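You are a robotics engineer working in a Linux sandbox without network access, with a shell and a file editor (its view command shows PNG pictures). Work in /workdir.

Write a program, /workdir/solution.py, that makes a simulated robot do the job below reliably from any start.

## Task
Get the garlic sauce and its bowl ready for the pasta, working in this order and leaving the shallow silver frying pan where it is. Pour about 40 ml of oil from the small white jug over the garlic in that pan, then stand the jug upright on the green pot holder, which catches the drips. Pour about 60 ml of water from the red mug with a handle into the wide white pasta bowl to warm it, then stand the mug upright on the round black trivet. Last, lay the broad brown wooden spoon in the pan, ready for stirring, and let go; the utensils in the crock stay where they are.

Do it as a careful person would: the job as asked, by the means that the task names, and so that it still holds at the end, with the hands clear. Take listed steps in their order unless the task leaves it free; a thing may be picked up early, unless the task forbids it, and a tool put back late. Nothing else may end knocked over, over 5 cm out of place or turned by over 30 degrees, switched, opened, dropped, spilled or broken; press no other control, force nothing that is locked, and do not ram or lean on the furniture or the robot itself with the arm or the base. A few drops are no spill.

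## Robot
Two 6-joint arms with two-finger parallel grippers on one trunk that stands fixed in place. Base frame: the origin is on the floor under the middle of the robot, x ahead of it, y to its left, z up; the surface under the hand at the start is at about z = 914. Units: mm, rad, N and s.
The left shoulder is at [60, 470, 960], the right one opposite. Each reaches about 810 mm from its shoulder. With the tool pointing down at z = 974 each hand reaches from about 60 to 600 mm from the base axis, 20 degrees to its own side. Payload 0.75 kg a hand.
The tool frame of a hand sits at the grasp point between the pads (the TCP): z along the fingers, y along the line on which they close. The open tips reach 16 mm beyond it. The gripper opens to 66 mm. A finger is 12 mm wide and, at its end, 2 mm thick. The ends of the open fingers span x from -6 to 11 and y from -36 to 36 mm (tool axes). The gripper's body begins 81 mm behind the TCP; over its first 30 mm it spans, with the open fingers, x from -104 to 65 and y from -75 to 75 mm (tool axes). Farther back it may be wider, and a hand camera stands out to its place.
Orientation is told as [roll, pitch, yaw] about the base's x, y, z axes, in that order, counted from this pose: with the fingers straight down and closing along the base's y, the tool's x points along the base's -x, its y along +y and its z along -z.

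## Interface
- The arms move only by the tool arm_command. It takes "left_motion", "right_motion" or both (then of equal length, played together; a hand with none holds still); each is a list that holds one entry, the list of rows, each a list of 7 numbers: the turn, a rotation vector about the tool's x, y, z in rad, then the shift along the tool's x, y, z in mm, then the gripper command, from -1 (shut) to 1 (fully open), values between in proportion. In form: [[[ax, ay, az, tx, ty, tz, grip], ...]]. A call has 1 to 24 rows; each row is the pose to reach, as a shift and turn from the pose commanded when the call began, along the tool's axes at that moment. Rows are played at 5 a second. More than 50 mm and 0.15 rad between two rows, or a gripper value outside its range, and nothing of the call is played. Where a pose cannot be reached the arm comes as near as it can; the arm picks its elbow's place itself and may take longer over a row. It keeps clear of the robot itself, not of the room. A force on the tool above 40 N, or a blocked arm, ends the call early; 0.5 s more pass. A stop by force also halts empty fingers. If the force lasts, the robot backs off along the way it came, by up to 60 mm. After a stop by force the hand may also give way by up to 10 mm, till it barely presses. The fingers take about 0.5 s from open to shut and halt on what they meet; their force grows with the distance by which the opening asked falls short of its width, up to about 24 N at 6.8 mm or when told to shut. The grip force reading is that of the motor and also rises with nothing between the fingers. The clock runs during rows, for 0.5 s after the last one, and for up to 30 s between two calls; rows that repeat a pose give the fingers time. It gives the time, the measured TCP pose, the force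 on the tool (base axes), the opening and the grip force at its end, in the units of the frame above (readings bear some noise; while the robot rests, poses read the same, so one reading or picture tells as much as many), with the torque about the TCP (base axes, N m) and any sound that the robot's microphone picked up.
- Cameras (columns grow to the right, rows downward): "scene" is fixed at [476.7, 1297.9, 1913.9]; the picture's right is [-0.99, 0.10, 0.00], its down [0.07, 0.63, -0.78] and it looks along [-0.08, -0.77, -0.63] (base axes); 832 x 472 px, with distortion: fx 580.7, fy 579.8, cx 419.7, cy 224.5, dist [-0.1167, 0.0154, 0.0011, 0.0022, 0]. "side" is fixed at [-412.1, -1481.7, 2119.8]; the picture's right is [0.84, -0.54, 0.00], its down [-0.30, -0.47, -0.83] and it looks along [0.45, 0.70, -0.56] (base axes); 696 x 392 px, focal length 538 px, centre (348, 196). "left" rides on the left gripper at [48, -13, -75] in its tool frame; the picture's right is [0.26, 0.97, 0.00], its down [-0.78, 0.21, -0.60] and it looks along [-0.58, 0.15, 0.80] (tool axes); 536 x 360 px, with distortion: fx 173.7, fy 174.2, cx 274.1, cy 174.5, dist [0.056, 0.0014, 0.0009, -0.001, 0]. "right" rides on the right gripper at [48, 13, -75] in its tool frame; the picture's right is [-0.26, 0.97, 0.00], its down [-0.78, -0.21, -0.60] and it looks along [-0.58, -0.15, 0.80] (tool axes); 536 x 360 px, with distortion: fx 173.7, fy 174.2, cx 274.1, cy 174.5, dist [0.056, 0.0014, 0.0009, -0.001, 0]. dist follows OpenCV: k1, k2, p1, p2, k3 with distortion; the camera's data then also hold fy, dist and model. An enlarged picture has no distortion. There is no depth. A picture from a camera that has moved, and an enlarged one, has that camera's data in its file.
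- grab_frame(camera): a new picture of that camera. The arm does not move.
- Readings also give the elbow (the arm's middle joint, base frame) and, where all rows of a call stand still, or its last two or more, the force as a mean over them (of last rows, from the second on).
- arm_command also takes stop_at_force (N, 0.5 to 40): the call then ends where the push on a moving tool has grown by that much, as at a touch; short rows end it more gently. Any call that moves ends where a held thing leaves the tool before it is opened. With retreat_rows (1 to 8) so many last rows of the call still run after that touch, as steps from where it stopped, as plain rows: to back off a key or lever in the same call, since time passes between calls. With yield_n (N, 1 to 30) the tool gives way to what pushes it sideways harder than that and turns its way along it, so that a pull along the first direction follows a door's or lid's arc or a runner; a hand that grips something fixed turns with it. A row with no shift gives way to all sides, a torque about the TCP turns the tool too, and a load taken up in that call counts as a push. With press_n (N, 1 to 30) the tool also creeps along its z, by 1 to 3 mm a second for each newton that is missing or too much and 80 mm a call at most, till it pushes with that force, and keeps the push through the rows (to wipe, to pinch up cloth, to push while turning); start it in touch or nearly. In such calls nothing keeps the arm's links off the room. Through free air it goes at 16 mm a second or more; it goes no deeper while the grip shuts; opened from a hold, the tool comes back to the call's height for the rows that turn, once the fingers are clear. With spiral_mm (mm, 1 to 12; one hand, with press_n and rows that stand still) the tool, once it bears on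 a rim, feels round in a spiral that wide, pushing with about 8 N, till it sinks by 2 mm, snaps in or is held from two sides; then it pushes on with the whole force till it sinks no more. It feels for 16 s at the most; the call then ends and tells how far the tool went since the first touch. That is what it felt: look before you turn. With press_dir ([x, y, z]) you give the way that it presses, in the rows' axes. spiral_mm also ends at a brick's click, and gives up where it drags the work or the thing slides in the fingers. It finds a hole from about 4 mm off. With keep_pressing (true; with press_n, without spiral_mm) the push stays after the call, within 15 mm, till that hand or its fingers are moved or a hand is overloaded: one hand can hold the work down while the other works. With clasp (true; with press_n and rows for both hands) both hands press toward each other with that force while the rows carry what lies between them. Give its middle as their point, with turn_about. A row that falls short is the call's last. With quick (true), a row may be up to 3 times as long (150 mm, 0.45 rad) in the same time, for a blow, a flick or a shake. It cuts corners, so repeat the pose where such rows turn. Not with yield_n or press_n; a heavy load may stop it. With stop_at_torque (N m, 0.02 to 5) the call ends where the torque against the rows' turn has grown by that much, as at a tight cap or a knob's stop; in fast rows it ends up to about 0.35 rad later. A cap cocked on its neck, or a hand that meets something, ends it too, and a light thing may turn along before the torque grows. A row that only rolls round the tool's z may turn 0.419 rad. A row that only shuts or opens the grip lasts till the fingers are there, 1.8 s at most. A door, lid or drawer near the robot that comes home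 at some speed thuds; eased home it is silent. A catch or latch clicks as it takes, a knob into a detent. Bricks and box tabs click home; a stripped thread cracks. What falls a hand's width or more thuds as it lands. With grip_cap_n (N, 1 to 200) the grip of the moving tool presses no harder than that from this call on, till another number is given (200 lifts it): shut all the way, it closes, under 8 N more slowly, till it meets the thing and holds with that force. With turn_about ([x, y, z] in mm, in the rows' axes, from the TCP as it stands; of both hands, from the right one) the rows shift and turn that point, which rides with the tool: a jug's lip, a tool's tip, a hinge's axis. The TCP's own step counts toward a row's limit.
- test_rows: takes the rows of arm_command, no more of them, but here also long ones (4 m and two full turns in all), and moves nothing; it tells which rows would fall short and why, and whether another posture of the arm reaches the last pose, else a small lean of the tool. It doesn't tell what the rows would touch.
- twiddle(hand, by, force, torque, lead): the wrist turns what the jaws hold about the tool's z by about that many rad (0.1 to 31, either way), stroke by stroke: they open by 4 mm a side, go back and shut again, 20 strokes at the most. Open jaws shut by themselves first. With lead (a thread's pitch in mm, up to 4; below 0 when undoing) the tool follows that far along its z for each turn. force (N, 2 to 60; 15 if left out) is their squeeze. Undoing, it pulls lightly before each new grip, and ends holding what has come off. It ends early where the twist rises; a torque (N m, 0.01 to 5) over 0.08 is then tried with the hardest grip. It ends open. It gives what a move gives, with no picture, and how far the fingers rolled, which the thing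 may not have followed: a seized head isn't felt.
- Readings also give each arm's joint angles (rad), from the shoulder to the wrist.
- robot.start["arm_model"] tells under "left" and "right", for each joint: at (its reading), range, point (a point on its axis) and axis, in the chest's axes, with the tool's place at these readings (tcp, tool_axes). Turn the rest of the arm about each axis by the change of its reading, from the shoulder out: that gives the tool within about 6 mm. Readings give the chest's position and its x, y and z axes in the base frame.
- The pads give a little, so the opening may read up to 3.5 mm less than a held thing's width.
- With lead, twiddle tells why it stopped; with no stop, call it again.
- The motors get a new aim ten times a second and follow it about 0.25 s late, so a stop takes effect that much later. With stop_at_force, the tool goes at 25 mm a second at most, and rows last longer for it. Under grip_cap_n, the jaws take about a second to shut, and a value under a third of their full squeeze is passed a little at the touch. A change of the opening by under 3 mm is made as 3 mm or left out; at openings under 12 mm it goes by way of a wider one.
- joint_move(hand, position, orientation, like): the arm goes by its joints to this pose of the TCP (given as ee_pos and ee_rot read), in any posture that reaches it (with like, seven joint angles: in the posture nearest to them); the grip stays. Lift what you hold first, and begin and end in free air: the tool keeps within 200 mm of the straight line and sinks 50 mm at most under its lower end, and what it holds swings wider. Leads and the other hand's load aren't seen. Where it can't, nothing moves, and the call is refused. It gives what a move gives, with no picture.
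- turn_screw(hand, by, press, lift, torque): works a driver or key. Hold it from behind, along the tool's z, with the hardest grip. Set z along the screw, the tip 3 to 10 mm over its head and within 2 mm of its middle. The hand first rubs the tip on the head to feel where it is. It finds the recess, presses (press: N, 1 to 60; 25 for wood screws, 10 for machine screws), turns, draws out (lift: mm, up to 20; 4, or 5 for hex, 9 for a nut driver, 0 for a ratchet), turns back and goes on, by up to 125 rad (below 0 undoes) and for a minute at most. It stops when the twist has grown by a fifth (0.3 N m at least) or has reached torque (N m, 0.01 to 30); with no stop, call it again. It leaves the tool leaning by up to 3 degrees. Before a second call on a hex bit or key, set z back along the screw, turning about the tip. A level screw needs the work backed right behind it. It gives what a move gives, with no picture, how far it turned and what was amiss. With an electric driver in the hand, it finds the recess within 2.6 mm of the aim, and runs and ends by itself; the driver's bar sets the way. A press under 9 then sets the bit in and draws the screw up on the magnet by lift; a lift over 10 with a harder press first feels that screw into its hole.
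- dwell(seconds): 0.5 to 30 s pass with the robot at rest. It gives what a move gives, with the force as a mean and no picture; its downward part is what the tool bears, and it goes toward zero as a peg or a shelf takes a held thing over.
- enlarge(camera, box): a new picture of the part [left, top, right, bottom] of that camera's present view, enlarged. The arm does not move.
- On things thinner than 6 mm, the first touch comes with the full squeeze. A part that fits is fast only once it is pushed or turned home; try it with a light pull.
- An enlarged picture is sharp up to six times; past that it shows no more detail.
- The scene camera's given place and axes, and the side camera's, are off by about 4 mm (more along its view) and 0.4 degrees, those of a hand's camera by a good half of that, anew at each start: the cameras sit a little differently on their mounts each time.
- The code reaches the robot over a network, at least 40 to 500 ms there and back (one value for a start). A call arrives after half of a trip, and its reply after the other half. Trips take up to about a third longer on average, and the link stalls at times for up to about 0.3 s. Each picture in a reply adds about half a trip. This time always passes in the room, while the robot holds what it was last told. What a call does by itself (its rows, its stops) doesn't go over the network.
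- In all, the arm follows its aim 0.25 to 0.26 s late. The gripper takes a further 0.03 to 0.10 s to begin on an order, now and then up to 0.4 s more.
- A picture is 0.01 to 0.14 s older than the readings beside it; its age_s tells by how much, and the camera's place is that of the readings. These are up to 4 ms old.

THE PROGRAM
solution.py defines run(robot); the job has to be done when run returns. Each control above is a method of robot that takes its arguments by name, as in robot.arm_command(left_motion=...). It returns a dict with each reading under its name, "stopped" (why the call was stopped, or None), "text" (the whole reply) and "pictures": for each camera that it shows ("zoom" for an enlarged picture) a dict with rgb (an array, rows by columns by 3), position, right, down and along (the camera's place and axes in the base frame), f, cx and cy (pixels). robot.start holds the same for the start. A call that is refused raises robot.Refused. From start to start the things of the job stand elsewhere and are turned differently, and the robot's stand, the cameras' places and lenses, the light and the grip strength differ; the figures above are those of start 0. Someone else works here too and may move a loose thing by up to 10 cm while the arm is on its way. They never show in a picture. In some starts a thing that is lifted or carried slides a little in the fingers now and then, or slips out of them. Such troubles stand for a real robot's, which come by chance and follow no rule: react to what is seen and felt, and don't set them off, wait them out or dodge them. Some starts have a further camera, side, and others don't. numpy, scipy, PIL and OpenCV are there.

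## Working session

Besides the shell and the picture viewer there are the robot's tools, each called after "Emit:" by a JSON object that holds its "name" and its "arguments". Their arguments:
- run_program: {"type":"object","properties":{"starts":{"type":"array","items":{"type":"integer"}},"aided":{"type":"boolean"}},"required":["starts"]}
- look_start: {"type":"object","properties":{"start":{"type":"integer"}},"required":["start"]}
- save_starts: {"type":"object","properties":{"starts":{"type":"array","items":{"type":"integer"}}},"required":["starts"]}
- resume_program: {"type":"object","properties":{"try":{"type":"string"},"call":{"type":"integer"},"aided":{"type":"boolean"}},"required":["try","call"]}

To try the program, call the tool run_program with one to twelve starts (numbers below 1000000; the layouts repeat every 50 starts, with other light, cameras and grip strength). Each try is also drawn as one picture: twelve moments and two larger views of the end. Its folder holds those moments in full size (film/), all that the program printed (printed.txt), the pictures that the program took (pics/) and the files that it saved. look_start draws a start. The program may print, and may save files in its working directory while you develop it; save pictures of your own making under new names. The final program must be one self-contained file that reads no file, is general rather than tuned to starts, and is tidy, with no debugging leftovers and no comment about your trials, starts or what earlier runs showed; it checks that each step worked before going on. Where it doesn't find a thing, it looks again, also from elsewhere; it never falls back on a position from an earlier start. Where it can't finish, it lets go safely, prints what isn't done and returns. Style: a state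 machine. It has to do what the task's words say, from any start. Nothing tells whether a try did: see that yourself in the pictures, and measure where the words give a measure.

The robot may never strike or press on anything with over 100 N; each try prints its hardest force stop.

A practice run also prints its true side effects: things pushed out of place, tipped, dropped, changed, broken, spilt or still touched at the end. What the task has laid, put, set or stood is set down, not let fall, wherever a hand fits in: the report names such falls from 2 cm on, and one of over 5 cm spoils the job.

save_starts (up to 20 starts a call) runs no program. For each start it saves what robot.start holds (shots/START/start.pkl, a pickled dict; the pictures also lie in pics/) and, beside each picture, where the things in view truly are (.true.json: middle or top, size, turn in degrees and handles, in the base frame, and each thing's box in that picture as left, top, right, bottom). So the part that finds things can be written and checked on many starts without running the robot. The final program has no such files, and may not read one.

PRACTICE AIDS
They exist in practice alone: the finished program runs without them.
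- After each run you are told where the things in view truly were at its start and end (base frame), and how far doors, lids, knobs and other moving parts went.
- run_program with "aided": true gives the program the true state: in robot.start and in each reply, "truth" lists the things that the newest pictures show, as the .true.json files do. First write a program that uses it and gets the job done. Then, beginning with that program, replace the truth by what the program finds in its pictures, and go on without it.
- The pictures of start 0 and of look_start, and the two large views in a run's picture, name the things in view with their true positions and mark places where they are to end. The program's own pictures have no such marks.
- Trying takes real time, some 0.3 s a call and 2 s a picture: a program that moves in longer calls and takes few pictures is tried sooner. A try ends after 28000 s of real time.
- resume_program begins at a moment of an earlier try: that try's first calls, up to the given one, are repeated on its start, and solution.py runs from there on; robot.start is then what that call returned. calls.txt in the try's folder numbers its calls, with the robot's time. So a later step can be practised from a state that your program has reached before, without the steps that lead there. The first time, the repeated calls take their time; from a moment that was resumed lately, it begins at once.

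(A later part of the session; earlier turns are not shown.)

```bash
cd /workdir; cat src/a_geometry.py src/b_pictures.py src/c_shapes.py
```

```text
"""Oil over the garlic, water into the pasta bowl, wooden spoon into the pan.

Lengths are in mm, angles in rad, volumes in ml. A pose is a 4 x 4 matrix in the base frame.
"""
from collections import Counter, namedtuple
from contextlib import suppress
from copy import copy
from dataclasses import dataclass
from enum import Enum, auto
from functools import cache, cached_property
from itertools import product

import cv2
import numpy as np
from scipy.interpolate import CubicSpline, PchipInterpolator
from scipy.optimize import least_squares
from scipy.spatial.transform import Rotation

COUNTER, PLATE = 914.0, 833.0    # heights of the worktop and of the plate between the arms
X, Y, Z = np.eye(3)
inv = np.linalg.inv
norm = np.linalg.norm


class Trouble(Exception):
    """A step did not work and has to be done again."""


# ---------------------------------------------------------------- geometry

def rot(vector):
    vector = np.asarray(vector, float)
    return Rotation.from_rotvec(vector.reshape(-1, 3)).as_matrix().reshape(vector.shape + (3,))


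def rotvec(matrix):
    return Rotation.from_matrix(matrix).as_rotvec()


def pose(rotation=np.eye(3), position=(0, 0, 0)):
    rotation, position = np.asarray(rotation), np.asarray(position)
    result = np.zeros(np.broadcast_shapes(rotation.shape[:-2], position.shape[:-1]) + (4, 4))
    result[..., :3, :3], result[..., :3, 3], result[..., 3, 3] = rotation, position, 1
    return result


def spin(axis, angle):
    return rot(np.multiply.outer(angle, axis))


def apply(frame, points):
    return np.asarray(points, float) @ np.swapaxes(frame[..., :3, :3], -1, -2) + (
        frame[..., None, :3, 3] if frame.ndim > 2 else frame[:3, 3])


def shifted(frame, step):
    return pose(frame[..., :3, :3], frame[..., :3, 3] + step)


def turned(frame, vector, pivot):
    rotation = rot(vector)
    return pose(rotation @ frame[:3, :3], pivot + rotation @ (frame[:3, 3] - pivot))


def difference(a, b):
    """The turn and the shift, in base axes, that lead from pose a to pose b."""
    return np.r_[rotvec(b[:3, :3] @ a[:3, :3].T), b[:3, 3] - a[:3, 3]]


def nudged(frame, twist):
    return pose(rot(twist[:3]) @ frame[:3, :3], frame[:3, 3] + twist[3:])


def between(a, b, mm, rad):
    """Evenly spaced poses after a, up to b."""
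    twist = difference(a, b)
    count = int(max(norm(twist[:3]) / rad, norm(twist[3:]) / mm)) + 1
    steps = np.outer(np.arange(1, count + 1) / count, twist)
    return pose(rot(steps[:, :3]) @ a[:3, :3], a[:3, 3] + steps[:, 3:])


def unit(vectors):
    return vectors / (norm(vectors, axis=-1, keepdims=True) + 1e-12)


def wrap(angle):
    return (angle + np.pi) % (2 * np.pi) - np.pi


def bearing(vector):
    return np.arctan2(vector[..., 1], vector[..., 0])


def polar(radius, angle, height=0.0):
    return np.stack(np.broadcast_arrays(radius * np.cos(angle), radius * np.sin(angle), height), -1)


def ramp(value, zero, one):
    return np.clip((value - zero) / (one - zero), 0, 1)


def around(count):
    return np.linspace(-np.pi, np.pi, count, endpoint=False)


def apart(a, b):
    """The level distance between two poses."""
    return norm((a - b)[..., :2, 3], axis=-1)


def tilt_of(frame):
    return np.arccos(np.clip(frame[2, 2], -1, 1))


def upright(frame, height=None):
    return pose(spin(Z, bearing(frame[:3, 0])), frame[:3, 3] if height is None else [*frame[:2, 3], height])


# ---------------------------------------------------------------- kinematics

SHOULDER = {"left": np.array([60.0, 470.0, 960.0]), "right": np.array([60.0, -470.0, 960.0])}
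MIRROR = {"left": -1, "right": 1}
UPPER_ARM, FOREARM, HAND_LENGTH, ELBOW_BEND = 305.9, 300.0, 199.7, 0.196
JOINT_MIN = np.array([-3.054, -1.815, 0.035, -3.054, -1.8326, -3.054])
JOINT_MAX = np.array([3.054, 1.2217, 3.107, 3.054, 2.199, 3.054])
DOWN = np.diag([-1.0, 1.0, -1.0])


def inverse_kinematics(side, tools, offsets):
    """The joint readings for each tool pose, elbow up and wrist bent forward, and how many rad they have to spare."""
    reach = tools[..., :3, 3] - HAND_LENGTH * tools[..., :3, 2] - SHOULDER[side]
    distance = norm(reach, axis=-1)
    cosine = (distance ** 2 - UPPER_ARM ** 2 - FOREARM ** 2) / (2 * UPPER_ARM * FOREARM)
    elbow, waist, mirror = np.arccos(np.clip(cosine, -1, 1)), bearing(reach), MIRROR[side]
    lift = np.arccos(reach[..., 2] / distance) - np.arctan2(FOREARM * np.sin(elbow), UPPER_ARM + FOREARM * np.cos(elbow))
    wrist = np.swapaxes(spin(Z, waist) @ spin(Y, lift + elbow), -1, -2) @ tools[..., :3, :3]
    bend = np.arccos(np.clip(wrist[..., 2, 2], -1, 1))
    joints = np.stack([mirror * waist, lift - ELBOW_BEND, elbow + ELBOW_BEND, mirror * bearing(wrist[..., :2, 2]), bend,
                       mirror * np.arctan2(wrist[..., 2, 1], -wrist[..., 2, 0])], -1) - offsets
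    slack = np.minimum(joints - JOINT_MIN, JOINT_MAX - joints).min(-1)
    stretch = np.where(cosine < 1, elbow - offsets[2], 1 - cosine)
    return joints, np.minimum(slack, np.minimum(stretch - 0.1, bend - 0.1))


def forward_kinematics(side, joints):
    """The tool pose, and the places of shoulder, elbow and wrist."""
    q, mirror = np.moveaxis(joints, -1, 0), MIRROR[side]
    waist = spin(Z, mirror * q[0])
    forearm = waist @ spin(Y, q[1] + q[2])
    hand = forearm @ spin(Z, mirror * q[3]) @ spin(Y, q[4]) @ spin(Z, mirror * q[5])
    elbow = SHOULDER[side] + UPPER_ARM * (waist @ spin(Y, q[1] + ELBOW_BEND))[..., 2]
    wrist = elbow + FOREARM * forearm[..., 2]
    return pose(hand, wrist + HAND_LENGTH * hand[..., 2]), np.stack(np.broadcast_arrays(SHOULDER[side], elbow, wrist), -2)


# Sections of a finger, with a margin: z, half its width, and the distances of its inner and outer face from the pad.
FINGER = np.array([(-72, 28, 7, 34), (-56, 26, 5.5, 34), (-44, 27.5, 5, 34), (-36, 23.5, 4.5, 25), (16, 9.5, -0.5, 9)])


def behind_fingers(points, eye, gap):
    """Which points the fingers cover for the hand's camera; all in tool axes."""
    depths = np.arange(-72, 16.1, 2)
    width, inner, outer = (np.interp(depths, FINGER[:, 0], sizes) for sizes in FINGER.T[1:])
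    rays = (points - eye)[..., None, :]
    share = (depths - eye[2]) / np.maximum(rays[..., 2], 1e-3)
    x, y = abs(eye[0] + share * rays[..., 0]), abs(eye[1] + share * rays[..., 1]) - gap / 2
    return ((share < 1.05) & (x < width) & (y > inner) & (y < outer)).any(-1)


# ---------------------------------------------------------------- pictures

ANY, RED = 0, 1    # kinds of edge: any change of colour, or red on the inner side
Outline = namedtuple("Outline", "points tangents outward kinds")
Fit = namedtuple("Fit", "pose support")


def joined(outlines):
    return Outline(*(np.concatenate(parts) for parts in zip(*outlines)))


def outline_of(points, tangents, outward, kind=ANY, keep=None):
    parts = (points, unit(tangents), np.broadcast_to(outward, points.shape), np.full(len(points), kind))
    return Outline(*(part if keep is None else part[keep] for part in parts))


def moved(outline, frame):
    rotation = frame[:3, :3].T
    return Outline(apply(frame, outline.points), outline.tangents @ rotation, outline.outward @ rotation, outline.kinds)


class Picture:
    """A picture with its camera model.

    `hidden` tells which points the robot's own body covers, and `closer` takes an enlarged picture around some points.
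    """
    DIRECTIONS = 16

    def __init__(self, data):
        self.rgb = np.asarray(data["rgb"], np.uint8)
        self.size = np.array(self.rgb.shape[1::-1])
        self.focal = np.array([data["f"], data.get("fy") or data["f"]], float)
        self.centre = np.array([data["cx"], data["cy"]], float)
        self.distortion = np.array(data["dist"] if data.get("dist") is not None else np.zeros(5), float)
        self.pose = pose(np.column_stack([data["right"], data["down"], data["along"]]), data["position"])
        self.hidden = lambda points: np.zeros(points.shape[:-1], bool)
        self.closer, self._edge_maps = None, {}

    @property
    def eye(self):
        return self.pose[:3, 3]

    def project(self, points):
        local = (points - self.eye) @ self.pose[:3, :3]
        x, y = np.moveaxis(np.clip(local[..., :2] / np.maximum(local[..., 2:], 1.0), -2, 2), -1, 0)
        k1, k2, p1, p2, k3 = self.distortion
        square = x * x + y * y
        gain = 1 + square * (k1 + square * (k2 + square * k3))
        return self.centre + self.focal * np.stack([x * gain + 2 * p1 * x * y + p2 * (square + 2 * x * x),
                                                    y * gain + 2 * p2 * x * y + p1 * (square + 2 * y * y)], -1)

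    def shows(self, points):
        pixels = self.project(points)
        return ((pixels > 3) & (pixels < self.size - 4)).all(-1) & ~self.hidden(points)

    def cover(self, clouds):
        """Hide all that lies behind the hull of one of these clouds of points."""
        mask = np.zeros(self.size[::-1], np.uint8)
        for cloud in clouds:
            cv2.fillConvexPoly(mask, cv2.convexHull(self.project(cloud).astype(np.int32)), 1)
        self.hidden = lambda points: self.lookup(mask, self.project(points)) > 0

    def lookup(self, image, pixels):
        index = np.clip(np.round(pixels).astype(int), 0, self.size - 1)
        return image[index[..., 1], index[..., 0]]

    def sample(self, image, pixels):
        pixels = pixels.astype(np.float32)
        return cv2.remap(image, pixels[..., 0], pixels[..., 1], cv2.INTER_LINEAR, borderMode=cv2.BORDER_REPLICATE)

    @cached_property
    def colour(self):
        """Log brightness, redness and yellowness: their steps hardly depend on the light."""
        logs = np.log(cv2.GaussianBlur(self.rgb.astype(np.float32), (0, 0), 0.8 if self.distortion.any() else 1.2) + 12)
        return np.dstack([logs.mean(2), 2.5 * (logs[..., 0] - logs[..., 1]), 2.5 * (logs[..., 1] - logs[..., 2])])

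    def edge_map(self, slack):
        """Strength (0 to 1) of the edges within `slack` pixels, by kind and direction."""
        if not self._edge_maps:
            across, down = (cv2.Sobel(self.colour, cv2.CV_32F, k, 1 - k) / 8 for k in (1, 0))
            half = self.DIRECTIONS // 2
            slopes = [across * np.float32(np.cos(a)) + down * np.float32(np.sin(a)) for a in around(self.DIRECTIONS)[:half]]
            sizes = [cv2.sqrt(cv2.transform(s * s, np.ones((1, 3), np.float32))) for s in slopes]
            plain = [(sizes[k] - 2 * sizes[k - half // 2]) / (sizes[k] + 0.03) for k in range(half)]
            red = [(sign * slopes[k][..., 1] - 2 * abs(slopes[k - half // 2][..., 1])) / (abs(slopes[k][..., 1]) + 0.1)
                   for sign in (-1, 1) for k in range(half)]
            self._edge_maps[0] = (255 * np.clip(plain + plain + red, 0, 1)).astype(np.uint8)
        if slack not in self._edge_maps:
            kernel = cv2.getStructuringElement(cv2.MORPH_ELLIPSE, (slack // 2 * 2 + 1,) * 2)
            self._edge_maps[slack] = np.array([cv2.GaussianBlur(cv2.dilate(layer, kernel), (0, 0), slack / 2)
                                               for layer in self._edge_maps[0]])
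        return self._edge_maps[slack]

    def normals(self, outline):
        """Where an outline lies in the picture, and its outward normals there."""
        pixels = self.project(outline.points)
        along = unit(self.project(outline.points + 0.3 * outline.tangents) - pixels)
        normals = along[:, ::-1] * [1, -1]
        outward = self.project(outline.points + 0.3 * outline.outward) - pixels
        return pixels, normals * np.where((normals * outward).sum(1) < 0, -1, 1)[:, None]

    def edge_strength(self, pixels, normals, kinds, slack):
        direction = np.round((bearing(normals) + np.pi) / (2 * np.pi) * self.DIRECTIONS).astype(int) % self.DIRECTIONS
        index = np.clip(np.round(pixels).astype(int), 0, self.size - 1)
        return self.edge_map(slack)[kinds * self.DIRECTIONS + direction, index[..., 1], index[..., 0]] / 255

    def nearest_edges(self, pixels, normals, kinds, span):
        """The offset along each normal to the best edge within `span` pixels, and its weight."""
        offsets = np.arange(-span - 0.5, span + 0.6, 0.5)
        slopes = 2 * np.gradient(self.sample(self.colour, pixels[:, None] + normals[:, None] * offsets[:, None]), axis=1)
        strength = np.where(kinds[:, None] == RED, np.maximum(-slopes[..., 1], 0) / 2, norm(slopes, axis=2))
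        rows = np.arange(len(pixels))
        best = np.clip((strength * np.exp(-0.7 * (offsets / span) ** 2)).argmax(1), 1, len(offsets) - 2)
        before, peak, after = (strength[rows, best + k] for k in (-1, 0, 1))
        refinement = np.clip((before - after) / (2 * (before - 2 * peak + after) - 1e-9), -1, 1)
        return offsets[best] + refinement / 2, np.minimum(peak / 0.04, 1) * (peak >= np.maximum(before, after))


def visible_outline(picture, shape, frame):
    outline = moved(shape.outline(apply(inv(frame), picture.eye)), frame)
    shown = picture.shows(outline.points)
    return Outline(*(part[shown] for part in outline))


def linearised(picture, shape, frame, modes):
    """A shape's edges in a picture, and how they move with each mode: a turn about its middle, with a shift."""
    outline = visible_outline(picture, shape, frame)
    if len(outline.points) < 20:
        return None
    pixels, normals = picture.normals(outline)
    motions = [np.cross(mode[:3], outline.points - apply(frame, shape.middle)) + mode[3:] for mode in modes]
    slopes = np.stack([(picture.project(outline.points + 1e-3 * m) - pixels) / 1e-3 for m in motions], -1)
    return pixels, normals, outline.kinds, slopes


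def fit_shape(picture, shape, guess, modes):
    """Lay a shape's outline onto a picture. Each row of `modes` is a way in which the guess may be off, at a usual size."""
    amounts, random = np.zeros(len(modes)), np.random.default_rng(0)

    def placed():
        twist = amounts @ modes
        return shifted(turned(guess, twist[:3], apply(guess, shape.middle)), twist[3:])

    for slack in (16, 8, 4, 2):
        edges = linearised(picture, shape, placed(), modes)
        if edges is None:
            return Fit(guess, 0.0)
        pixels, normals, kinds, slopes = edges
        leverage = norm(slopes, axis=1).mean(0)
        if slack > 2 and leverage.max() < slack * (1.5 if slack > 8 else 1):
            continue
        width = np.minimum(1, 2.5 * slack / leverage) if amounts.any() else 1
        trials = np.vstack([0 * amounts, random.normal(size=(2500, len(modes))) * width])
        for _ in range(5):
            strength = picture.edge_strength(pixels + np.einsum("nij,kj->kni", slopes, trials), normals, kinds, slack)
            best = trials[np.argsort(0.002 * ((amounts + trials) ** 2).sum(1) - strength.mean(1))[:25]]
            trials = np.vstack([best, np.repeat(best, 20, 0) + random.normal(size=(500, len(modes))) * best.std(0) * 0.5])
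        amounts = amounts + best[0]
    for span in (4, 3, 2, 2):
        edges = linearised(picture, shape, placed(), modes)
        if edges is None:
< truncated lines 331-333 >
...nearest_edges(pixels, normals, kinds, span)
        slopes, step = np.einsum("ni,nij->nj", normals, slopes), 0 * amounts
        for _ in range(6):
            trust = weights / (1 + ((offsets - slopes @ step) / (0.35 * span)) ** 2) ** 2
            step = np.linalg.solve((slopes.T * trust) @ slopes + 4 * np.eye(len(modes)), (slopes.T * trust) @ offsets - 4 * amounts)
        amounts = amounts + step
    return Fit(placed(), picture.edge_strength(pixels + normals * (slopes @ step)[:, None], normals, kinds, 1).mean())


def straight_lines(picture):
    """The straight edges in a picture: the rays to their ends, in camera axes, and their lengths."""
    grid = np.stack(np.meshgrid(*(np.arange(0, n, 0.5) for n in picture.size)), -1)

    def rays(pixels):
        return np.insert((pixels - picture.centre) / picture.focal, 2, 1, axis=-1)

    grey = (255 * (picture.rgb.mean(2) / 255) ** 0.6).astype(np.uint8)
    straightened = picture.sample(grey, picture.project(apply(picture.pose, 2000 * rays(grid))))
    found = cv2.createLineSegmentDetector(cv2.LSD_REFINE_STD, 0.6, 0.7, 1.0).detect(straightened)[0]
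    ends = np.zeros((0, 2, 2)) if found is None else found.reshape(-1, 2, 2) / 2
    lengths = norm(ends[:, 0] - ends[:, 1], axis=1)
    keep = (lengths > 10) & picture.shows(apply(picture.pose, 2000 * rays(ends.mean(1))))
    return unit(rays(ends[keep])), lengths[keep]


def line_errors(lines, orientations):
    """For each camera orientation, the angle by which each line misses the nearest of the room's three directions."""
    normals, middles = (unit(v) @ np.swapaxes(orientations, -1, -2) for v in (np.cross(lines[:, 0], lines[:, 1]), lines.sum(1)))
    errors = normals / np.sqrt(np.maximum(1 - middles ** 2, 0.04))
    return np.take_along_axis(errors, abs(errors).argmin(-1)[..., None], -1)[..., 0]


def line_spread(lengths):
    return np.hypot(0.006, 1.2 / lengths ** 1.5)


def fixed_camera_turn(picture):
    """The small turn that makes the room's edges run along its three directions."""
    lines, lengths = straight_lines(picture)

    def residuals(scaled):
        misses = 2 * line_errors(lines, rot(0.007 * scaled) @ picture.pose[:3, :3]) / line_spread(lengths)
        return np.r_[0.7 * misses / np.sqrt(1 + misses ** 2 / 2), scaled]

    return 0.007 * least_squares(residuals, np.zeros(3)).x


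# ---------------------------------------------------------------- shapes

def tube(line, eye, half_width, half_depth):
    """Both sides of a thin bar along a line, as seen from the eye; its width lies along y."""
    tangents = np.gradient(line, axis=0)
    side = unit(np.cross(tangents, line - eye))
    reach = np.hypot(half_width * side[:, 1], half_depth * norm(side[:, ::2], axis=1))[:, None]
    return np.vstack([line + reach * side, line - reach * side]), np.vstack([tangents] * 2), np.vstack([side, -side])


class Vessel:
    """A round vessel. Its origin is the middle of its foot, and its handle points along x.

    `looks` rates its colours from 0 to 1, `wet` the step in colour from its liquid up to its wall.
    `marks` are the heights on the wall at which the liquid's edge is read. A pinch that leans along the rim by more
    than `most_lean` is too loose for pouring.
    """
    yaws, stands_out, opening, gaps, least_support = np.zeros(1), False, 33, (2.5, 12), 0.3

    def __init__(self, name, profile, wall, floor, spout, handle, section, most_lean, marks, kind, wet, looks):
        heights, radii = np.transpose(profile)
        self.name, self.wall, self.floor, self.spout, self.section, self.kind = name, wall, floor, spout, section, kind
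        self.height, self.reach, self.profile = heights[-1], radii.max(), PchipInterpolator(heights, radii)
        self.middle, self.most_lean, self.marks, self.wet, self.looks = 0.6 * self.height * Z, most_lean, marks, wet, looks
        self.hull = np.vstack([polar(radius, around(8), height) for radius, height in ((45, 0), (80, 60), (50, self.height))])
        bend = PchipInterpolator(np.linspace(0, 1, len(handle)), handle)(np.linspace(0, 1, 30))
        self.handle = np.insert(bend, 1, 0, axis=1)
        rings = [polar(self.profile(height) - 6, around(10), height) for height in (6, 35, 65, self.height - 6)]
        self.skin = np.vstack(rings + [self.handle[8:24:5]])

    @cached_property
    def plain(self):
        """The same vessel without handle and spout: it looks alike however it is turned."""
        plain = copy(self)
        plain.handle, plain.spout = [], 0.0
        return plain

    def radius(self, height, angle):
        height = np.clip(height, 0, self.height)
        flare = np.clip((height - self.height + 21) / 21, 0, 1) ** 1.5
        return self.profile(height) + self.spout * flare * np.exp(-(wrap(angle - np.pi) / 0.345) ** 2)

    def rim(self, angle):
        return polar(self.radius(self.height, angle) - self.wall / 2, angle, self.height - self.wall / 2)

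    def patch(self, eye):
        heights = np.repeat([25, 40, 55, 70], 5)
        return polar(self.profile(heights), bearing(eye) + np.tile(np.linspace(-0.8, 0.8, 5), 4), heights)

    def inner_wall(self, height, angle):
        return polar(self.radius(height, angle) - self.wall, angle, height)

    def open_to(self, points, eye):
        """Which points of the inner wall the eye sees through the mouth."""
        flat = points.reshape(-1, 3)
        facing = (unit(flat * [1, 1, 0]) * unit(flat - eye)).sum(1) > 0.1
        return (facing & ~(self.depth_inside(flat, eye)[:, 2:] < self.wall + 1).any(1)).reshape(points.shape[:-1])

    @cached_property
    def cells(self):
        """The middles of the 2 mm cubes that make up the inside."""
        axes = np.arange(-39, 40, 2.0), np.arange(-39, 40, 2.0), np.arange(self.floor + 1, self.height, 2.0)
        cells = np.stack(np.meshgrid(*axes), -1).reshape(-1, 3)
        return cells[norm(cells[:, :2], axis=1) < self.radius(cells[:, 2], bearing(cells)) - self.wall]

    def volumes(self, up, levels):
        """The volumes under these levels when this direction, in the vessel's axes, points up."""
        heights = np.sort(self.cells @ up)
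        return 0.008 * np.searchsorted(heights, np.add.outer(levels, np.linspace(-0.95, 0.95, 20))).mean(-1)

    def capacity(self, lip, tilt):
        """What stays inside at this tilt toward the lip: all that lies under the lowest crest on the way out."""
        up = polar(-np.sin(tilt), lip, np.cos(tilt))
        wall = self.inner_wall(np.linspace(0.6, 0.99, 40)[:, None] * self.height, around(120))
        return self.volumes(up, (wall @ up).max(0).min())

    def tilt_for(self, lip, volume, height):
        """The tilt toward the lip at which so much liquid reaches this height on the wall."""
        tilts = np.linspace(0, 1.5, 31)
        volumes = [self.volumes(up, self.inner_wall(height, lip) @ up) for up in polar(-np.sin(tilts), lip, np.cos(tilts))]
        return np.interp(-volume, -np.array(volumes), tilts)

    def depth_inside(self, points, eye):
        """How deep the lines of sight from these points to the eye run inside the vessel's outer skin."""
        way = points[:, None] + unit(eye - points)[:, None] * np.linspace(2, 100, 34)[:, None]
        depth = self.radius(way[..., 2], bearing(way)) - norm(way[..., :2], axis=-1)
        return np.where((way[..., 2] > 0) & (way[..., 2] < self.height - self.wall / 2), depth, np.nan)

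    def outline(self, eye):
        facing, distance = bearing(eye), norm(eye[:2])
        sides = []
        heights = np.linspace(4, self.height - 5, 400)
        radii = self.profile(heights)
        cosine = (radii - self.profile(heights, 1) * (heights - eye[2])) / distance
        for sign in (1, -1):
            angles = facing + sign * np.arccos(np.clip(cosine, -1, 1))
            line = polar(radii, angles, heights)
            tangents, round_there = np.gradient(line, axis=0), self.radius(heights, angles) < radii + 0.3
            spaced = np.diff(np.cumsum(norm(tangents, axis=1)) // 3.3, prepend=-1) > 0
            sides.append(outline_of(line, tangents, polar(1, angles), self.kind, (abs(cosine) < 1) & round_there & spaced))
        angles = facing + np.linspace(-1.3, 1.3, 24)
        sides.append(outline_of(polar(self.profile(1.5), angles, 1.5), polar(1, angles + np.pi / 2), polar(1, angles), self.kind))
        if len(self.handle):
            sides.append(outline_of(*tube(self.handle, eye, *self.section), self.kind))
        body = joined(sides)
        clear = ~(self.depth_inside(body.points, eye) > 0.7).any(1)
        angles = around(96)
        line, tangents = self.rim(angles), self.rim(angles + 0.01) - self.rim(angles - 0.01)
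        side = unit(np.cross(tangents, eye - line))
        nearness = (polar(1, angles) * unit(eye - line)).sum(1)
        outer = outline_of(line + side * self.wall / 2, tangents, side, self.kind, nearness < 0.1)
        if self.kind == RED:
            inner = outline_of(polar(self.reach - 1.35, angles, self.height - 1.25), tangents, -side, RED)
        else:
            inner = outline_of(line - side * self.wall / 2, tangents, -side, ANY, nearness > -0.05)
        return joined([Outline(*(part[clear] for part in body)), outer, inner])


class Dish:
    """A round, flat thing whose origin lies on the counter; things rest on it at the height `floor`.

    `looks` rates the colours of its patch (radius, height) from 0 to 1. A stream may be aimed `aims` off its middle,
    and the lip is held `lead` beyond the aim, since a thin stream runs back under it.
    """
    yaws, stands_out = np.zeros(1), True

    def __init__(self, name, radius, height, patch, floor, looks, aims=(), lead=0):
        self.name, self.reach, self.height, self.floor, self.looks = name, radius, height, floor, looks
        self.middle, self.aims, self.lead = height * Z, aims, lead
        self.plain, self.spots = self, polar(patch[0] * np.sqrt(np.linspace(0.02, 1, 30)), 2.4 * np.arange(30), patch[1])

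    def patch(self, eye):
        return self.spots

    def outline(self, eye):
        angles = around(90)
        return outline_of(polar(self.reach, angles, self.height), polar(1, angles + np.pi / 2), polar(1, angles))


class Mat(Dish):
    """A square mat with round corners."""
    yaws = around(12) / 4

    def outline(self, eye):
        sides = [(polar(1, angle), polar(1, angle + np.pi / 2)) for angle in around(4)]
        steps = np.linspace(-0.6, 0.6, 16)[:, None]
        return joined([outline_of(self.reach * (out + steps * along) + self.middle, along + 0 * steps, out) for out, along in sides])


class Utensil:
    """A flat utensil with rounded edges. Its origin is its middle, and its blade points along x.

    `hold` is the pose at which it is pinched: near to where it balances, with x along the two edges there.
    `looks` rates the colours of its blade from 0 to 1.
    """
    middle, blade, rounding, opening, gaps, least_support = np.zeros(3), 110 * X, 2.5, 66, (3, 64), 0.37

    def __init__(self, name, corners, hold, looks):
        self.name, self.hold, self.looks = name, hold, looks
        corners = np.insert(corners + corners[:1], 2, 0, axis=1)
        lengths = np.r_[0, np.cumsum(norm(np.diff(corners, axis=0), axis=1))]
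        curve, stations = CubicSpline(lengths, corners, bc_type="periodic"), np.arange(0, lengths[-1], 4)
        self.hull, self.tangents = curve(stations), unit(curve(stations, 1))
        self.outward = np.cross(self.tangents, Z)
        self.skin = self.grown(-7)

    def grown(self, width):
        return (self.hull + width * self.outward)[::6]

    def outline(self, eye):
        side = unit(np.cross(self.tangents, eye - self.hull))
        side *= np.sign((side * self.outward).sum(1))[:, None]
        return outline_of(self.hull + self.rounding * (side - self.outward), self.tangents, side)


class Fingertips:
    """The ends of the open fingers, in tool axes."""
    middle = np.zeros(3)

    @staticmethod
    def outline(eye):
        edges, steps = [], np.linspace(1.5, 8, 10)[:, None]
        for side in (1, -1):
            corner = np.array([9.3, 33 * side, 16])
            for along, outward in ((-X, -side * Y), (unit(side * Y - 0.23 * X), X)):
                edges.append(outline_of(corner + steps * along, along + 0 * steps, outward))
        return joined(edges)


JUG = Vessel("jug", [(0, 27.7), (4, 29.1), (12, 31.6), (22, 34.7), (32, 37.4), (42, 37.1), (54, 34.7), (66, 32.0),
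                     (78, 29.65), (88, 30.05), (100.2, 30.9)], wall=2.9, floor=4.0, spout=8.3,
             handle=[(34.3, 83.1), (38.5, 85.7), (46.1, 87.4), (55.3, 85.9), (63.7, 80.8), (69.5, 72.8), (71.2, 63.7),
                     (68.6, 54.6), (63.3, 45.6), (56.3, 37.5), (48.2, 31.2), (41, 28.9)], section=(6.7, 4.5),
             most_lean=0.3, marks=(55, 70, 84), kind=ANY, wet=lambda light, red, yellow: 0.5 + 0.5 * ramp(light - yellow / 2, 0, 0.1),
             looks=lambda light, red, yellow: ramp(light, -1.0, -0.5) * ramp(yellow, 0.15, -0.05) * ramp(abs(red + 0.12), 0.5, 0.25))
MUG = Vessel("mug", [(0, 36.3), (3, 37.6), (8, 37.8), (30, 38.3), (60, 38.9), (88, 39.4), (95.5, 39.8)],
             wall=3.4, floor=5.0, spout=0.0,
             handle=[(45, 77.5), (51.6, 80.5), (59.1, 78.5), (66.4, 71.8), (71.4, 59.5), (69.5, 46.5), (61.9, 34.6),
                     (52, 27.2), (42, 23.2)], section=(6.9, 4.5),
             most_lean=0.6, marks=(42, 52, 62), kind=RED, wet=lambda light, red, yellow: 0.3 + 0.7 * ramp(red, 0, 0.04),
             looks=lambda light, red, yellow: ramp(red, 0.8, 1.8))
SPOON = Utensil("spoon", [(-152.5, -0.5), (-145.4, -8.4), (-127, -11.3), (-85.6, -10.8), (-39.5, -9.8), (-2.7, -10.5), (13.3, -13.1),
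                          (27.1, -20.8), (48, -31.6), (75.7, -38.9), (103.2, -41.2), (128.5, -35.8), (145.3, -24.4), (151.7, -10.7),
                          (151.8, 7.9), (147, 23.8), (133.2, 30.5), (107.8, 28.6), (75.8, 21.8), (48.1, 16), (24.9, 12),
                          (-2.7, 10.7), (-48.7, 10.6), (-94.8, 11.1), (-131.6, 11.3), (-145.3, 8.5)],
                hold=pose(spin(Z, -0.08), (61, -8.5, 0)),
                looks=lambda light, red, yellow: ramp(red, 0.25, 0.55) * ramp(yellow, 0.45, 0.85) * ramp(light, -0.9, -0.5))
PAN = Dish("pan", radius=133, height=63, patch=(75, 26), floor=26, aims=(0, 25, 48, 68),
           looks=lambda light, red, yellow: (0.4 + 0.6 * ramp(yellow, 0.1, 0.6)) * ramp(red, -1.2, -0.7))
BOWL = Dish("bowl", radius=115.5, height=44, patch=(100, 38), floor=8, aims=(0, 20), lead=20,
            looks=lambda light, red, yellow: ramp(light, 0.0, 0.3) * ramp(yellow, 0.0, -0.25))
TRIVET = Dish("trivet", radius=90, height=14.5, patch=(80, 16), floor=18,
              looks=lambda light, red, yellow: (ramp(light, 0.0, -0.3) * ramp(light, -1.6, -1.2)
                                                * ramp(np.hypot(red, yellow + 0.1), 0.6, 0.3)))
HOLDER = Mat("pot holder", radius=92, height=6, patch=(75, 12), floor=12, looks=lambda light, red, yellow: ramp(red, -0.4, -0.9))
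```

```bash
cd /workdir; cat src/d_search.py src/e_arm.py
```

```text
# ---------------------------------------------------------------- finding things

def grid_around(centre, reach, step):
    axes = [np.arange(-r, r + 1e-6, step) for r in np.broadcast_to(reach, 2)]
    return np.insert(np.stack(np.meshgrid(*axes), -1).reshape(-1, 2), 2, 0, axis=1) + centre


def worktop(side):
    """The spots on the counter, the stove and the middle of the robot's plate that an arm can work at."""
    spots = np.vstack([grid_around([560, 0, COUNTER], (330, 900), 6), grid_around([60, 0, COUNTER], (108, 150), 6)])
    return spots[norm((spots - SHOULDER[side])[:, :2], axis=1) < 840]


def counter_colour(picture):
    """The colour of the free counter on the left; where that is out of view, the middling colour of the picture."""
    points = grid_around([560, 400, COUNTER], (200, 350), 20)
    points = points[picture.shows(points)]
    colours = picture.lookup(picture.colour, picture.project(points)) if len(points) > 100 else picture.colour[::4, ::4]
    return np.median(colours.reshape(-1, 3), axis=0)


def masked_mean(values, shown):
    return (values * shown).sum(-1) / (shown.sum(-1) + 0.1 * shown.shape[-1]) * 1.1


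def all_round(strength, shown, normals):
    """A mean of edge strengths that is high only if the edges show on all sides."""
    sectors = np.eye(8)[np.round(bearing(normals) / (np.pi / 4)).astype(int) % 8]
    means = ((strength * shown) @ sectors + 0.4) / (shown @ sectors + 2)
    return np.exp(np.log(means).mean(-1))


def match(picture, shape, spots, yaw, reference, slack):
    """How well colours and edges fit the shape if it stands on each of these neighbouring spots."""
    frame = pose(spin(Z, yaw), spots.mean(0))
    eye, steps = apply(inv(frame), picture.eye), (spots - frame[:3, 3])[:, None]

    def looks(pixels):
        return shape.looks(*np.moveaxis(picture.sample(picture.colour, pixels) - reference, -1, 0))

    points = apply(frame, shape.patch(eye)) + steps
    pixels = picture.project(points)
    scores = masked_mean(looks(pixels), picture.shows(points))
    likely = scores > 0.2
    if likely.any():
        outline = moved(shape.outline(eye), frame)
        points, normals = outline.points + steps[likely], picture.normals(outline)[1]
        pixels = picture.project(points)
        strength = picture.edge_strength(pixels, normals, outline.kinds, slack)
        if shape.stands_out:
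            strength *= 1 - 0.7 * looks(pixels + normals * 12 * picture.focal[0] / norm(eye))
        scores[likely] *= all_round(strength, picture.shows(points), normals)
    return scores * likely


def best_place(picture, shape, spots, reference):
    scores = np.array([match(picture, shape, spots, yaw, reference, 1) for yaw in shape.yaws])
    turn, spot = np.unravel_index(scores.argmax(), scores.shape)
    return scores.max(), pose(spin(Z, shape.yaws[turn]), spots[spot])


def likely_places(picture, shape, spots, reference):
    """The best few poses of a shape on or near the spots, each with its score."""
    tiles = np.unique(spots // 250, axis=0, return_inverse=True)[1].ravel()
    scores = np.zeros(len(spots))
    for tile in range(tiles.max() + 1):
        scores[tiles == tile] = match(picture, shape, spots[tiles == tile], 0.0, reference, 2)
    found = []
    while len(found) < 6 and scores.max() > 0.02:
        seed = spots[scores.argmax()]
        scores[norm(spots - seed, axis=1) < 50] = 0
        found.append(best_place(picture, shape, grid_around(seed, shape.reach / 5, 2.5), reference))
    return sorted(found, key=lambda item: -item[0])


def blade_match(picture, colours, utensil, frames):
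    """How well a map of the blade's colours fills the blade in each pose, and no more than that."""
    inside, outside = (masked_mean(picture.lookup(colours, picture.project(points)), picture.shows(points))
                       for points in (apply(frames, ring[ring[:, 0] > 80]) for ring in map(utensil.grown, (-10, 12))))
    return inside * (1 - outside)


def likely_lies(picture, colours, utensil, spots):
    """The best few poses of a utensil with its blade over one of the spots, level or with its handle propped up."""
    def score(frames):
        points = apply(frames, utensil.hull[::2])
        pixels = picture.project(points)
        along = picture.project(apply(frames, (utensil.hull + utensil.tangents)[::2])) - pixels
        edges = picture.edge_strength(pixels, along[..., ::-1] * [1, -1], ANY, 2)
        return blade_match(picture, colours, utensil, frames) * masked_mean(edges, picture.shows(points))

    spots = spots[picture.shows(spots) & (picture.lookup(colours, picture.project(spots)) > 0.4)]
    if not len(spots):
        return []
    turns = (spin(Z, around(120))[:, None] @ spin(Y, [0, 0.18])).reshape(-1, 1, 3, 3)
    frames, found = pose(turns, spots) @ pose(position=-utensil.blade), []
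    scores = np.array([score(row) for row in frames])
    while len(found) < 4 and scores.max() > 0.08:
        turn, spot = np.unravel_index(scores.argmax(), scores.shape)
        found.append(frames[turn, spot])
        note("lie", scores.max())
        scores[(turns[:, 0, :, 0] @ turns[turn, 0, :, 0] > 0.97)[:, None] & (norm(spots - spots[spot], axis=1) < 50)] = 0
    return found


def fit_utensil(picture, utensil, guesses, doubt):
    """Fit a utensil that lies about as in one of the guesses."""
    def fitted(start, size):
        turns = np.column_stack([start[:3, :3].T * [[0.012], [0.005], [0.005]], np.zeros((3, 3))])
        return fit_shape(picture, utensil, start, size * np.vstack([turns, np.eye(6)[3:]]))

    best = max((fitted(guess, doubt) for guess in guesses), key=lambda fit: fit.support)
    return fitted(best.pose, 3)


def recognise(picture, vessel, guess, tilt, shift):
    """Fit a standing vessel whose handle may point anywhere."""
    body = fit_shape(picture, vessel.plain, guess, np.diag([tilt, tilt, 1e-3, shift, shift, 3 + shift * tilt * 10])).pose
    turns = body @ pose(spin(Z, around(72)))
    scores = []
    for turn in turns:
        outline = visible_outline(picture, vessel, turn)
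        scores.append((picture.edge_strength(*picture.normals(outline), outline.kinds, 4) - 0.15).sum())
    return fit_shape(picture, vessel, turns[np.argmax(scores)], np.diag([tilt, tilt, 0.08, 2, 2, 2]))


def slips(thing, frame, tool):
    """The ways in which a pinched thing may have moved in the fingers, as modes for a fit."""
    up, across, lever = frame[:3, 2], tool[:3, 1], apply(frame, thing.middle) - apply(tool, 7 * Z)
    along = np.cross(up, across)
    hinges = [np.r_[axis, np.cross(axis, lever)] for axis in (0.04 * across, 0.045 * along, 0.12 * up)]
    return np.array(hinges + [np.r_[0.08 * up, 0, 0, 0]] + [np.r_[0, 0, 0, step] for step in (3 * up, 1.5 * across, 1.5 * along)])


def fit_in_hand(picture, thing, guess, tool):
    """Fit a pinched thing, which may have slid along the fingers or swung far round the line between the pads."""
    fits, inward = [], np.sign(apply(inv(tool) @ guess, thing.middle)[1])
    for slide, swing in sorted(product((0, 12, 24), (0, 0.17, -0.17, 0.35, -0.35, 0.55, -0.55)), key=lambda g: g[0] / 50 + abs(g[1])):
        start = turned(shifted(guess, slide * tool[:3, 2]), tool[:3, :3] @ (slide / 120 * inward, swing, 0), apply(tool, 7 * Z))
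        fits.append(fit_shape(picture, thing, start, slips(thing, start, tool)))
        if fits[-1].support > (0.42 if slide or swing else 0.35):
            break
    best = max(fits, key=lambda fit: fit.support - 0.1 * norm(difference(guess, fit.pose)[:3])).pose
    return fit_shape(picture, thing, best, slips(thing, best, tool) / 2)


VOLUMES = np.arange(5, 200, 0.5)


def filling_scores(picture, vessel, frame):
    """For each of VOLUMES, how clearly the picture shows the edge that so much liquid would draw on the inner wall."""
    wall, up = vessel.inner_wall(np.arange(vessel.floor + 2, vessel.height - 4, 0.4)[:, None], around(120)), frame[2, :3]
    shown = vessel.open_to(wall[::5], apply(inv(frame), picture.eye)) & picture.shows(apply(frame, wall[::5]))
    shown = np.repeat(shown, 5, 0)[:len(wall)]
    if not shown.any():
        return 0 * VOLUMES
    facing = np.cross(np.gradient(wall, axis=1), np.gradient(wall, axis=0))[shown]
    level = np.cross(up, facing)
    pixels, normals = picture.normals(moved(outline_of(wall[shown], level, unit(np.cross(facing, level))), frame))

    def step(way):
        taps = [np.sign(k) * picture.sample(picture.colour, (pixels + k * way + j * way[:, ::-1] * [1, -1])[None])[0]
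                for k in (-3, -1.5, 1.5, 3) for j in (-3, 0, 3)]
        return 2 * np.mean(taps, axis=0)

    across, along = step(normals), step(normals[:, ::-1] * [1, -1])
    size = norm(across, axis=1)
    strength = np.clip((size - 1.5 * norm(along, axis=1)) / (size + 0.06), 0, 1) * vessel.wet(*across.T)
    nearness = np.maximum(1 - abs(VOLUMES[:, None] - vessel.volumes(up, wall[shown] @ up)) / 2, 0)
    return nearness @ strength / (nearness.sum(1) + 15)


def read_filling(scores, expected, doubt):
    """The volume that each picture's scores show near the one that they agree on; NaN where a picture shows none."""
    blur = np.exp(-0.5 * ((VOLUMES[:, None] - VOLUMES) / 4) ** 2)
    agreed = np.mean([(blur * row).max(1) for row in scores], axis=0) * np.exp(-0.1 * ((VOLUMES - expected) / doubt) ** 2)
    near = np.array(scores) * np.exp(-0.5 * ((VOLUMES - VOLUMES[agreed.argmax()]) / 10) ** 2)
    return np.where(near.max(1) > 0.17, VOLUMES[near.argmax(1)], np.nan)


# ---------------------------------------------------------------- arms

class Link:
    """The robot and its newest readings."""

    def __init__(self, robot):
        self.robot, self.readings = robot, robot.start

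    def move(self, control, **arguments):
        self.readings = getattr(self.robot, control)(**arguments)
        return self.readings.get("stopped")

    def picture(self, camera, box=None):
        reply = self.robot.grab_frame(camera=camera) if box is None else self.robot.enlarge(camera=camera, box=box)
        return Picture(reply["pictures"][camera if box is None else "zoom"])


def box_around(picture, points, margin):
    pixels = picture.project(points)
    corners = np.clip([pixels.min(0) - margin, pixels.max(0) + margin], [[0, 0], [20, 20]], [picture.size - 20, picture.size])
    return corners.astype(int).ravel().tolist()


Load = namedtuple("Load", "thing in_tool firm")


class Arm:
    """One arm, commanded in true poses. The joints read wrong by constant offsets, which it learns from pictures."""
    ERROR_SPREAD = np.r_[[0.05] * 6, [0.008] * 3, [3.0] * 3, [4.0] * 3]    # joints, tool turn, tool shift, base shift

    def __init__(self, link, side):
        self.link, self.side, self.grip, self.load = link, side, 1.0, None
        self.errors, self.sightings, self.line_views = np.zeros(15), [], []
        self.view = Picture(link.readings["pictures"][side])
        self.command = self.read_pose
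        self.mount = inv(self.read_pose) @ self.view.pose
        self.pinches = cache(lambda thing: rim_pinches(thing, self.mount[:3, 3]) if isinstance(thing, Vessel) else edge_pinches(thing))

    @property
    def read_pose(self):
        angles, position = (self.link.readings[f"{self.side}_ee_{key}"] for key in ("rot", "pos"))
        return pose(Rotation.from_euler("xyz", angles).as_matrix() @ DOWN, position)

    @property
    def joints(self):
        coarse = np.delete(np.array(self.link.readings[f"{self.side}_joint angles"], float), 2)
        fine = inverse_kinematics(self.side, self.read_pose, np.zeros(6))[0]
        return fine if abs(fine - coarse).max() < 0.03 else coarse

    @property
    def gap(self):
        return self.link.readings[f"{self.side}_finger_gap"]

    @property
    def tool(self):
        return self.tool_at(self.joints)

    @property
    def carried(self):
        """The pose of what the hand holds."""
        return self.tool @ self.load.in_tool

    def tool_at(self, joints, errors=None):
        errors = self.errors if errors is None else errors
        tool = forward_kinematics(self.side, joints + errors[..., :6])[0] @ pose(rot(errors[..., 6:9]), errors[..., 9:12])
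        return shifted(tool, errors[..., 12:])

    def joints_for(self, tools):
        ideal = shifted(tools, -self.errors[12:]) @ inv(pose(rot(self.errors[6:9]), self.errors[9:12]))
        return inverse_kinematics(self.side, ideal, self.errors[:6])

    def load_clouds(self):
        return [apply(self.carried, 1.2 * (self.load.thing.skin - self.load.thing.middle) + self.load.thing.middle)] if self.load else []

    def clouds(self):
        """Clouds of points whose hulls cover the arm and what it holds."""
        ball = unit(np.array([corner for corner in product((-1, 0, 1), repeat=3) if any(corner)]))
        (shoulder, elbow, wrist), tool = forward_kinematics(self.side, self.joints)[1], self.tool
        links = [np.vstack([shoulder + 90 * ball, elbow + 70 * ball]), np.vstack([elbow + 60 * ball, wrist + 50 * ball])]
        return links + [apply(tool, centre) + (radius + 11) * ball for *centre, radius in HAND_BALLS] + self.load_clouds()

    # learning the errors

    def sight(self, picture, seen, known, doubt):
        """Learn from a frame that lies at `known` and showed at `seen` in this picture."""
        self.sightings.append((self.joints, self.mount @ inv(picture.pose) @ seen, known, np.asarray(doubt, float)))
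        self.fit_errors()

    def sight_lines(self, picture):
        lines, lengths = straight_lines(picture)
        self.line_views.append((self.joints, lines, line_spread(lengths)))

    def sight_fingertips(self, pictures):
        """Correct the camera's place on the hand. The brightest of several pictures shows the dark fingers alone."""
        merged = Picture(self.link.robot.start["pictures"][self.side])
        merged.rgb, merged.pose = np.max([picture.rgb for picture in pictures], axis=0), self.mount
        fit = fit_shape(merged, Fingertips, np.eye(4), 2.5 * np.eye(6)[3:])
        note("fingertips", fit.support, fit.pose[:3, 3], (inv(fit.pose) @ self.mount)[:3, 3])
        if fit.support > 0.35:
            self.mount = inv(fit.pose) @ self.mount

    def search_errors(self):
        """Find the offsets that make the room's edges run along its three directions in all views."""
        random = np.random.default_rng(0)
        trials = random.normal(size=(4000, 15)) * self.ERROR_SPREAD
        for blur in (0.04, 0.025, 0.015, 0.01, 0.005):
            score = -1.5 * ((trials / self.ERROR_SPREAD) ** 2).sum(1)
            for joints, lines, spread in self.line_views:
                misses = line_errors(lines, (self.tool_at(joints, trials) @ self.mount)[:, :3, :3])
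                score += (np.exp(-0.5 * misses ** 2 / (spread ** 2 + blur ** 2)) / np.sqrt(spread / 0.02)).sum(1)
            best = trials[np.argsort(-score)[:30]]
            trials = np.vstack([best, np.repeat(best, 30, 0) + random.normal(size=(900, 15)) * self.ERROR_SPREAD * blur * 10])
        self.errors = np.r_[best[0, :9], np.zeros(6)]
        self.fit_errors()

    def fit_errors(self):
        def residuals(scaled):
            errors = scaled * self.ERROR_SPREAD
            parts = [scaled]
            for joints, lines, spread in self.line_views:
                tool = self.tool_at(joints, errors)
                misses = line_errors(lines, (tool @ self.mount)[:3, :3]) / spread
                parts += [0.4 * misses / np.sqrt(1 + misses ** 2 / 2), (tool - self.tool_at(joints, 0 * errors))[:3, 3] / 20]
            for joints, in_tool, known, doubt in self.sightings:
                misses = difference(self.tool_at(joints, errors) @ in_tool, known) / doubt
                parts.append(misses / np.sqrt(1 + (misses ** 2).sum() / 25))
            return np.concatenate(parts)

        self.errors = least_squares(residuals, self.errors / self.ERROR_SPREAD, max_nfev=25).x * self.ERROR_SPREAD

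    # pictures

    def picture(self, points=None):
        """A picture from the hand at its true pose; with points, an enlarged one around them."""
        tool, gap = self.tool, self.gap
        self.view.pose = tool @ self.mount
        picture = self.link.picture(self.side, None if points is None else box_around(self.view, points, 14))
        picture.pose = self.view.pose
        picture.hidden = lambda p: behind_fingers(apply(inv(tool), p), self.mount[:3, 3], gap)
        return picture

    def overview(self):
        """A picture from the hand for finding things beyond the fingers and their load."""
        picture = self.picture()
        fingers = [[(x, side * (self.gap / 2 + y), z) for z, width, *faces in FINGER for x in (-width, width) for y in faces]
                   for side in (1, -1)]
        picture.cover([apply(self.tool, finger) for finger in fingers] + self.load_clouds())
        picture.closer = self.picture
        return picture

    # motion

    def swing(self, joints, halvings=3):
        """Go by the joints to a posture, through free air. A long or refused swing is made in halves."""
        start, stopped = self.joints, "the way is too long"
        if abs(joints - start)[0] < 1.3 or not halvings:
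            goal = forward_kinematics(self.side, joints)[0]
            angles = Rotation.from_matrix(goal[:3, :3] @ DOWN).as_euler("xyz")
            try:
                stopped = self.link.move("joint_move", hand=self.side, position=goal[:3, 3].tolist(),
                                         orientation=angles.tolist(), like=np.insert(joints, 2, 0).tolist())
                self.command, halvings = self.read_pose if stopped else goal, 0
            except self.link.robot.Refused as refusal:
                stopped = str(refusal)
        if halvings:
            self.swing((start + joints) / 2, halvings - 1)
            self.swing(joints, halvings - 1)
        elif stopped:
            raise Trouble(f"the {self.side} arm did not get through: {stopped}")

    def play(self, commands):
        """Play commanded poses as rows, to their end."""
        rows, last = [], self.command
        for command in commands:
            rows += list(between(last, command, 48, 0.145))
            last = command
        for first in range(0, len(rows), 24):
            steps = inv(self.command) @ np.array(rows[first:first + 24])
            motion = np.column_stack([rotvec(steps[:, :3, :3]), steps[:, :3, 3], np.full(len(steps), self.grip)])
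            stopped = self.link.move("arm_command", **{f"{self.side}_motion": [motion.tolist()]})
            self.command = self.read_pose if stopped else self.command @ steps[-1]
            if stopped:
                raise Trouble(f"the {self.side} arm {stopped}")

    def friction(self, joints):
        """How far the aim has to lead each joint to move it one way and the other: most where it lifts the arm."""
        tool, (shoulder, elbow, wrist) = forward_kinematics(self.side, joints)
        lever = (0.3 * elbow + 0.5 * wrist + 0.2 * tool[:3, 3] - shoulder) @ polar(1, MIRROR[self.side] * joints[0])
        weight = np.array([0, lever / 900, 0.2, 0, 0, 0]) * isinstance(self.load and self.load.thing, Vessel)
        return (np.radians([-0.2, -0.55 - 0.0054 * abs(lever), -0.85, -0.2, -0.35, -0.15] - weight),
                np.radians([0.2, 0.1, 0.15, 0.2, 0.25, 0.15] - weight))

    def follow(self, tools, extra=0.0):
        """Lead the tool through true poses, one a row."""
        path, slack = self.joints_for(np.asarray(tools))
        steps = np.diff(np.vstack([self.joints, path]), axis=0)
        if slack.min() < -0.06 or abs(steps).max() > 1.0:
            raise Trouble(f"the way is out of the {self.side} arm's reach")
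        lead, aims = wrap(inverse_kinematics(self.side, self.command, np.zeros(6))[0] - self.joints), []
        for joints, step in zip(path, steps):
            lead = np.clip(lead + 8 * step, *self.friction(joints))
            aims.append(joints + lead + extra)
        self.play(forward_kinematics(self.side, np.array(aims))[0])

    def go(self, tools, mm=25, rad=0.1):
        """Straight moves through true poses."""
        way = [self.tool]
        for tool in np.reshape(tools, (-1, 4, 4)):
            way += list(between(way[-1], tool, mm, rad))
        self.follow(way[1:])

    def settle(self, tool, mm=2.0, rad=0.012):
        """Make up for what the soft joints still miss, until the tool rests at the pose."""
        extra = np.zeros(6)
        for _ in range(3):
            miss = difference(self.tool, tool)
            if norm(miss[3:]) < mm and norm(miss[:3]) < rad:
                break
            extra = extra + np.clip(0.6 * (self.joints_for(tool)[0] - self.joints), -0.01, 0.01)
            self.follow([tool] * 2, extra)

    def set_grip(self, opening, rows=3):
        self.grip = float(np.clip(opening / 33 - 1, -1, 1))
        self.play([self.command] * rows)
```

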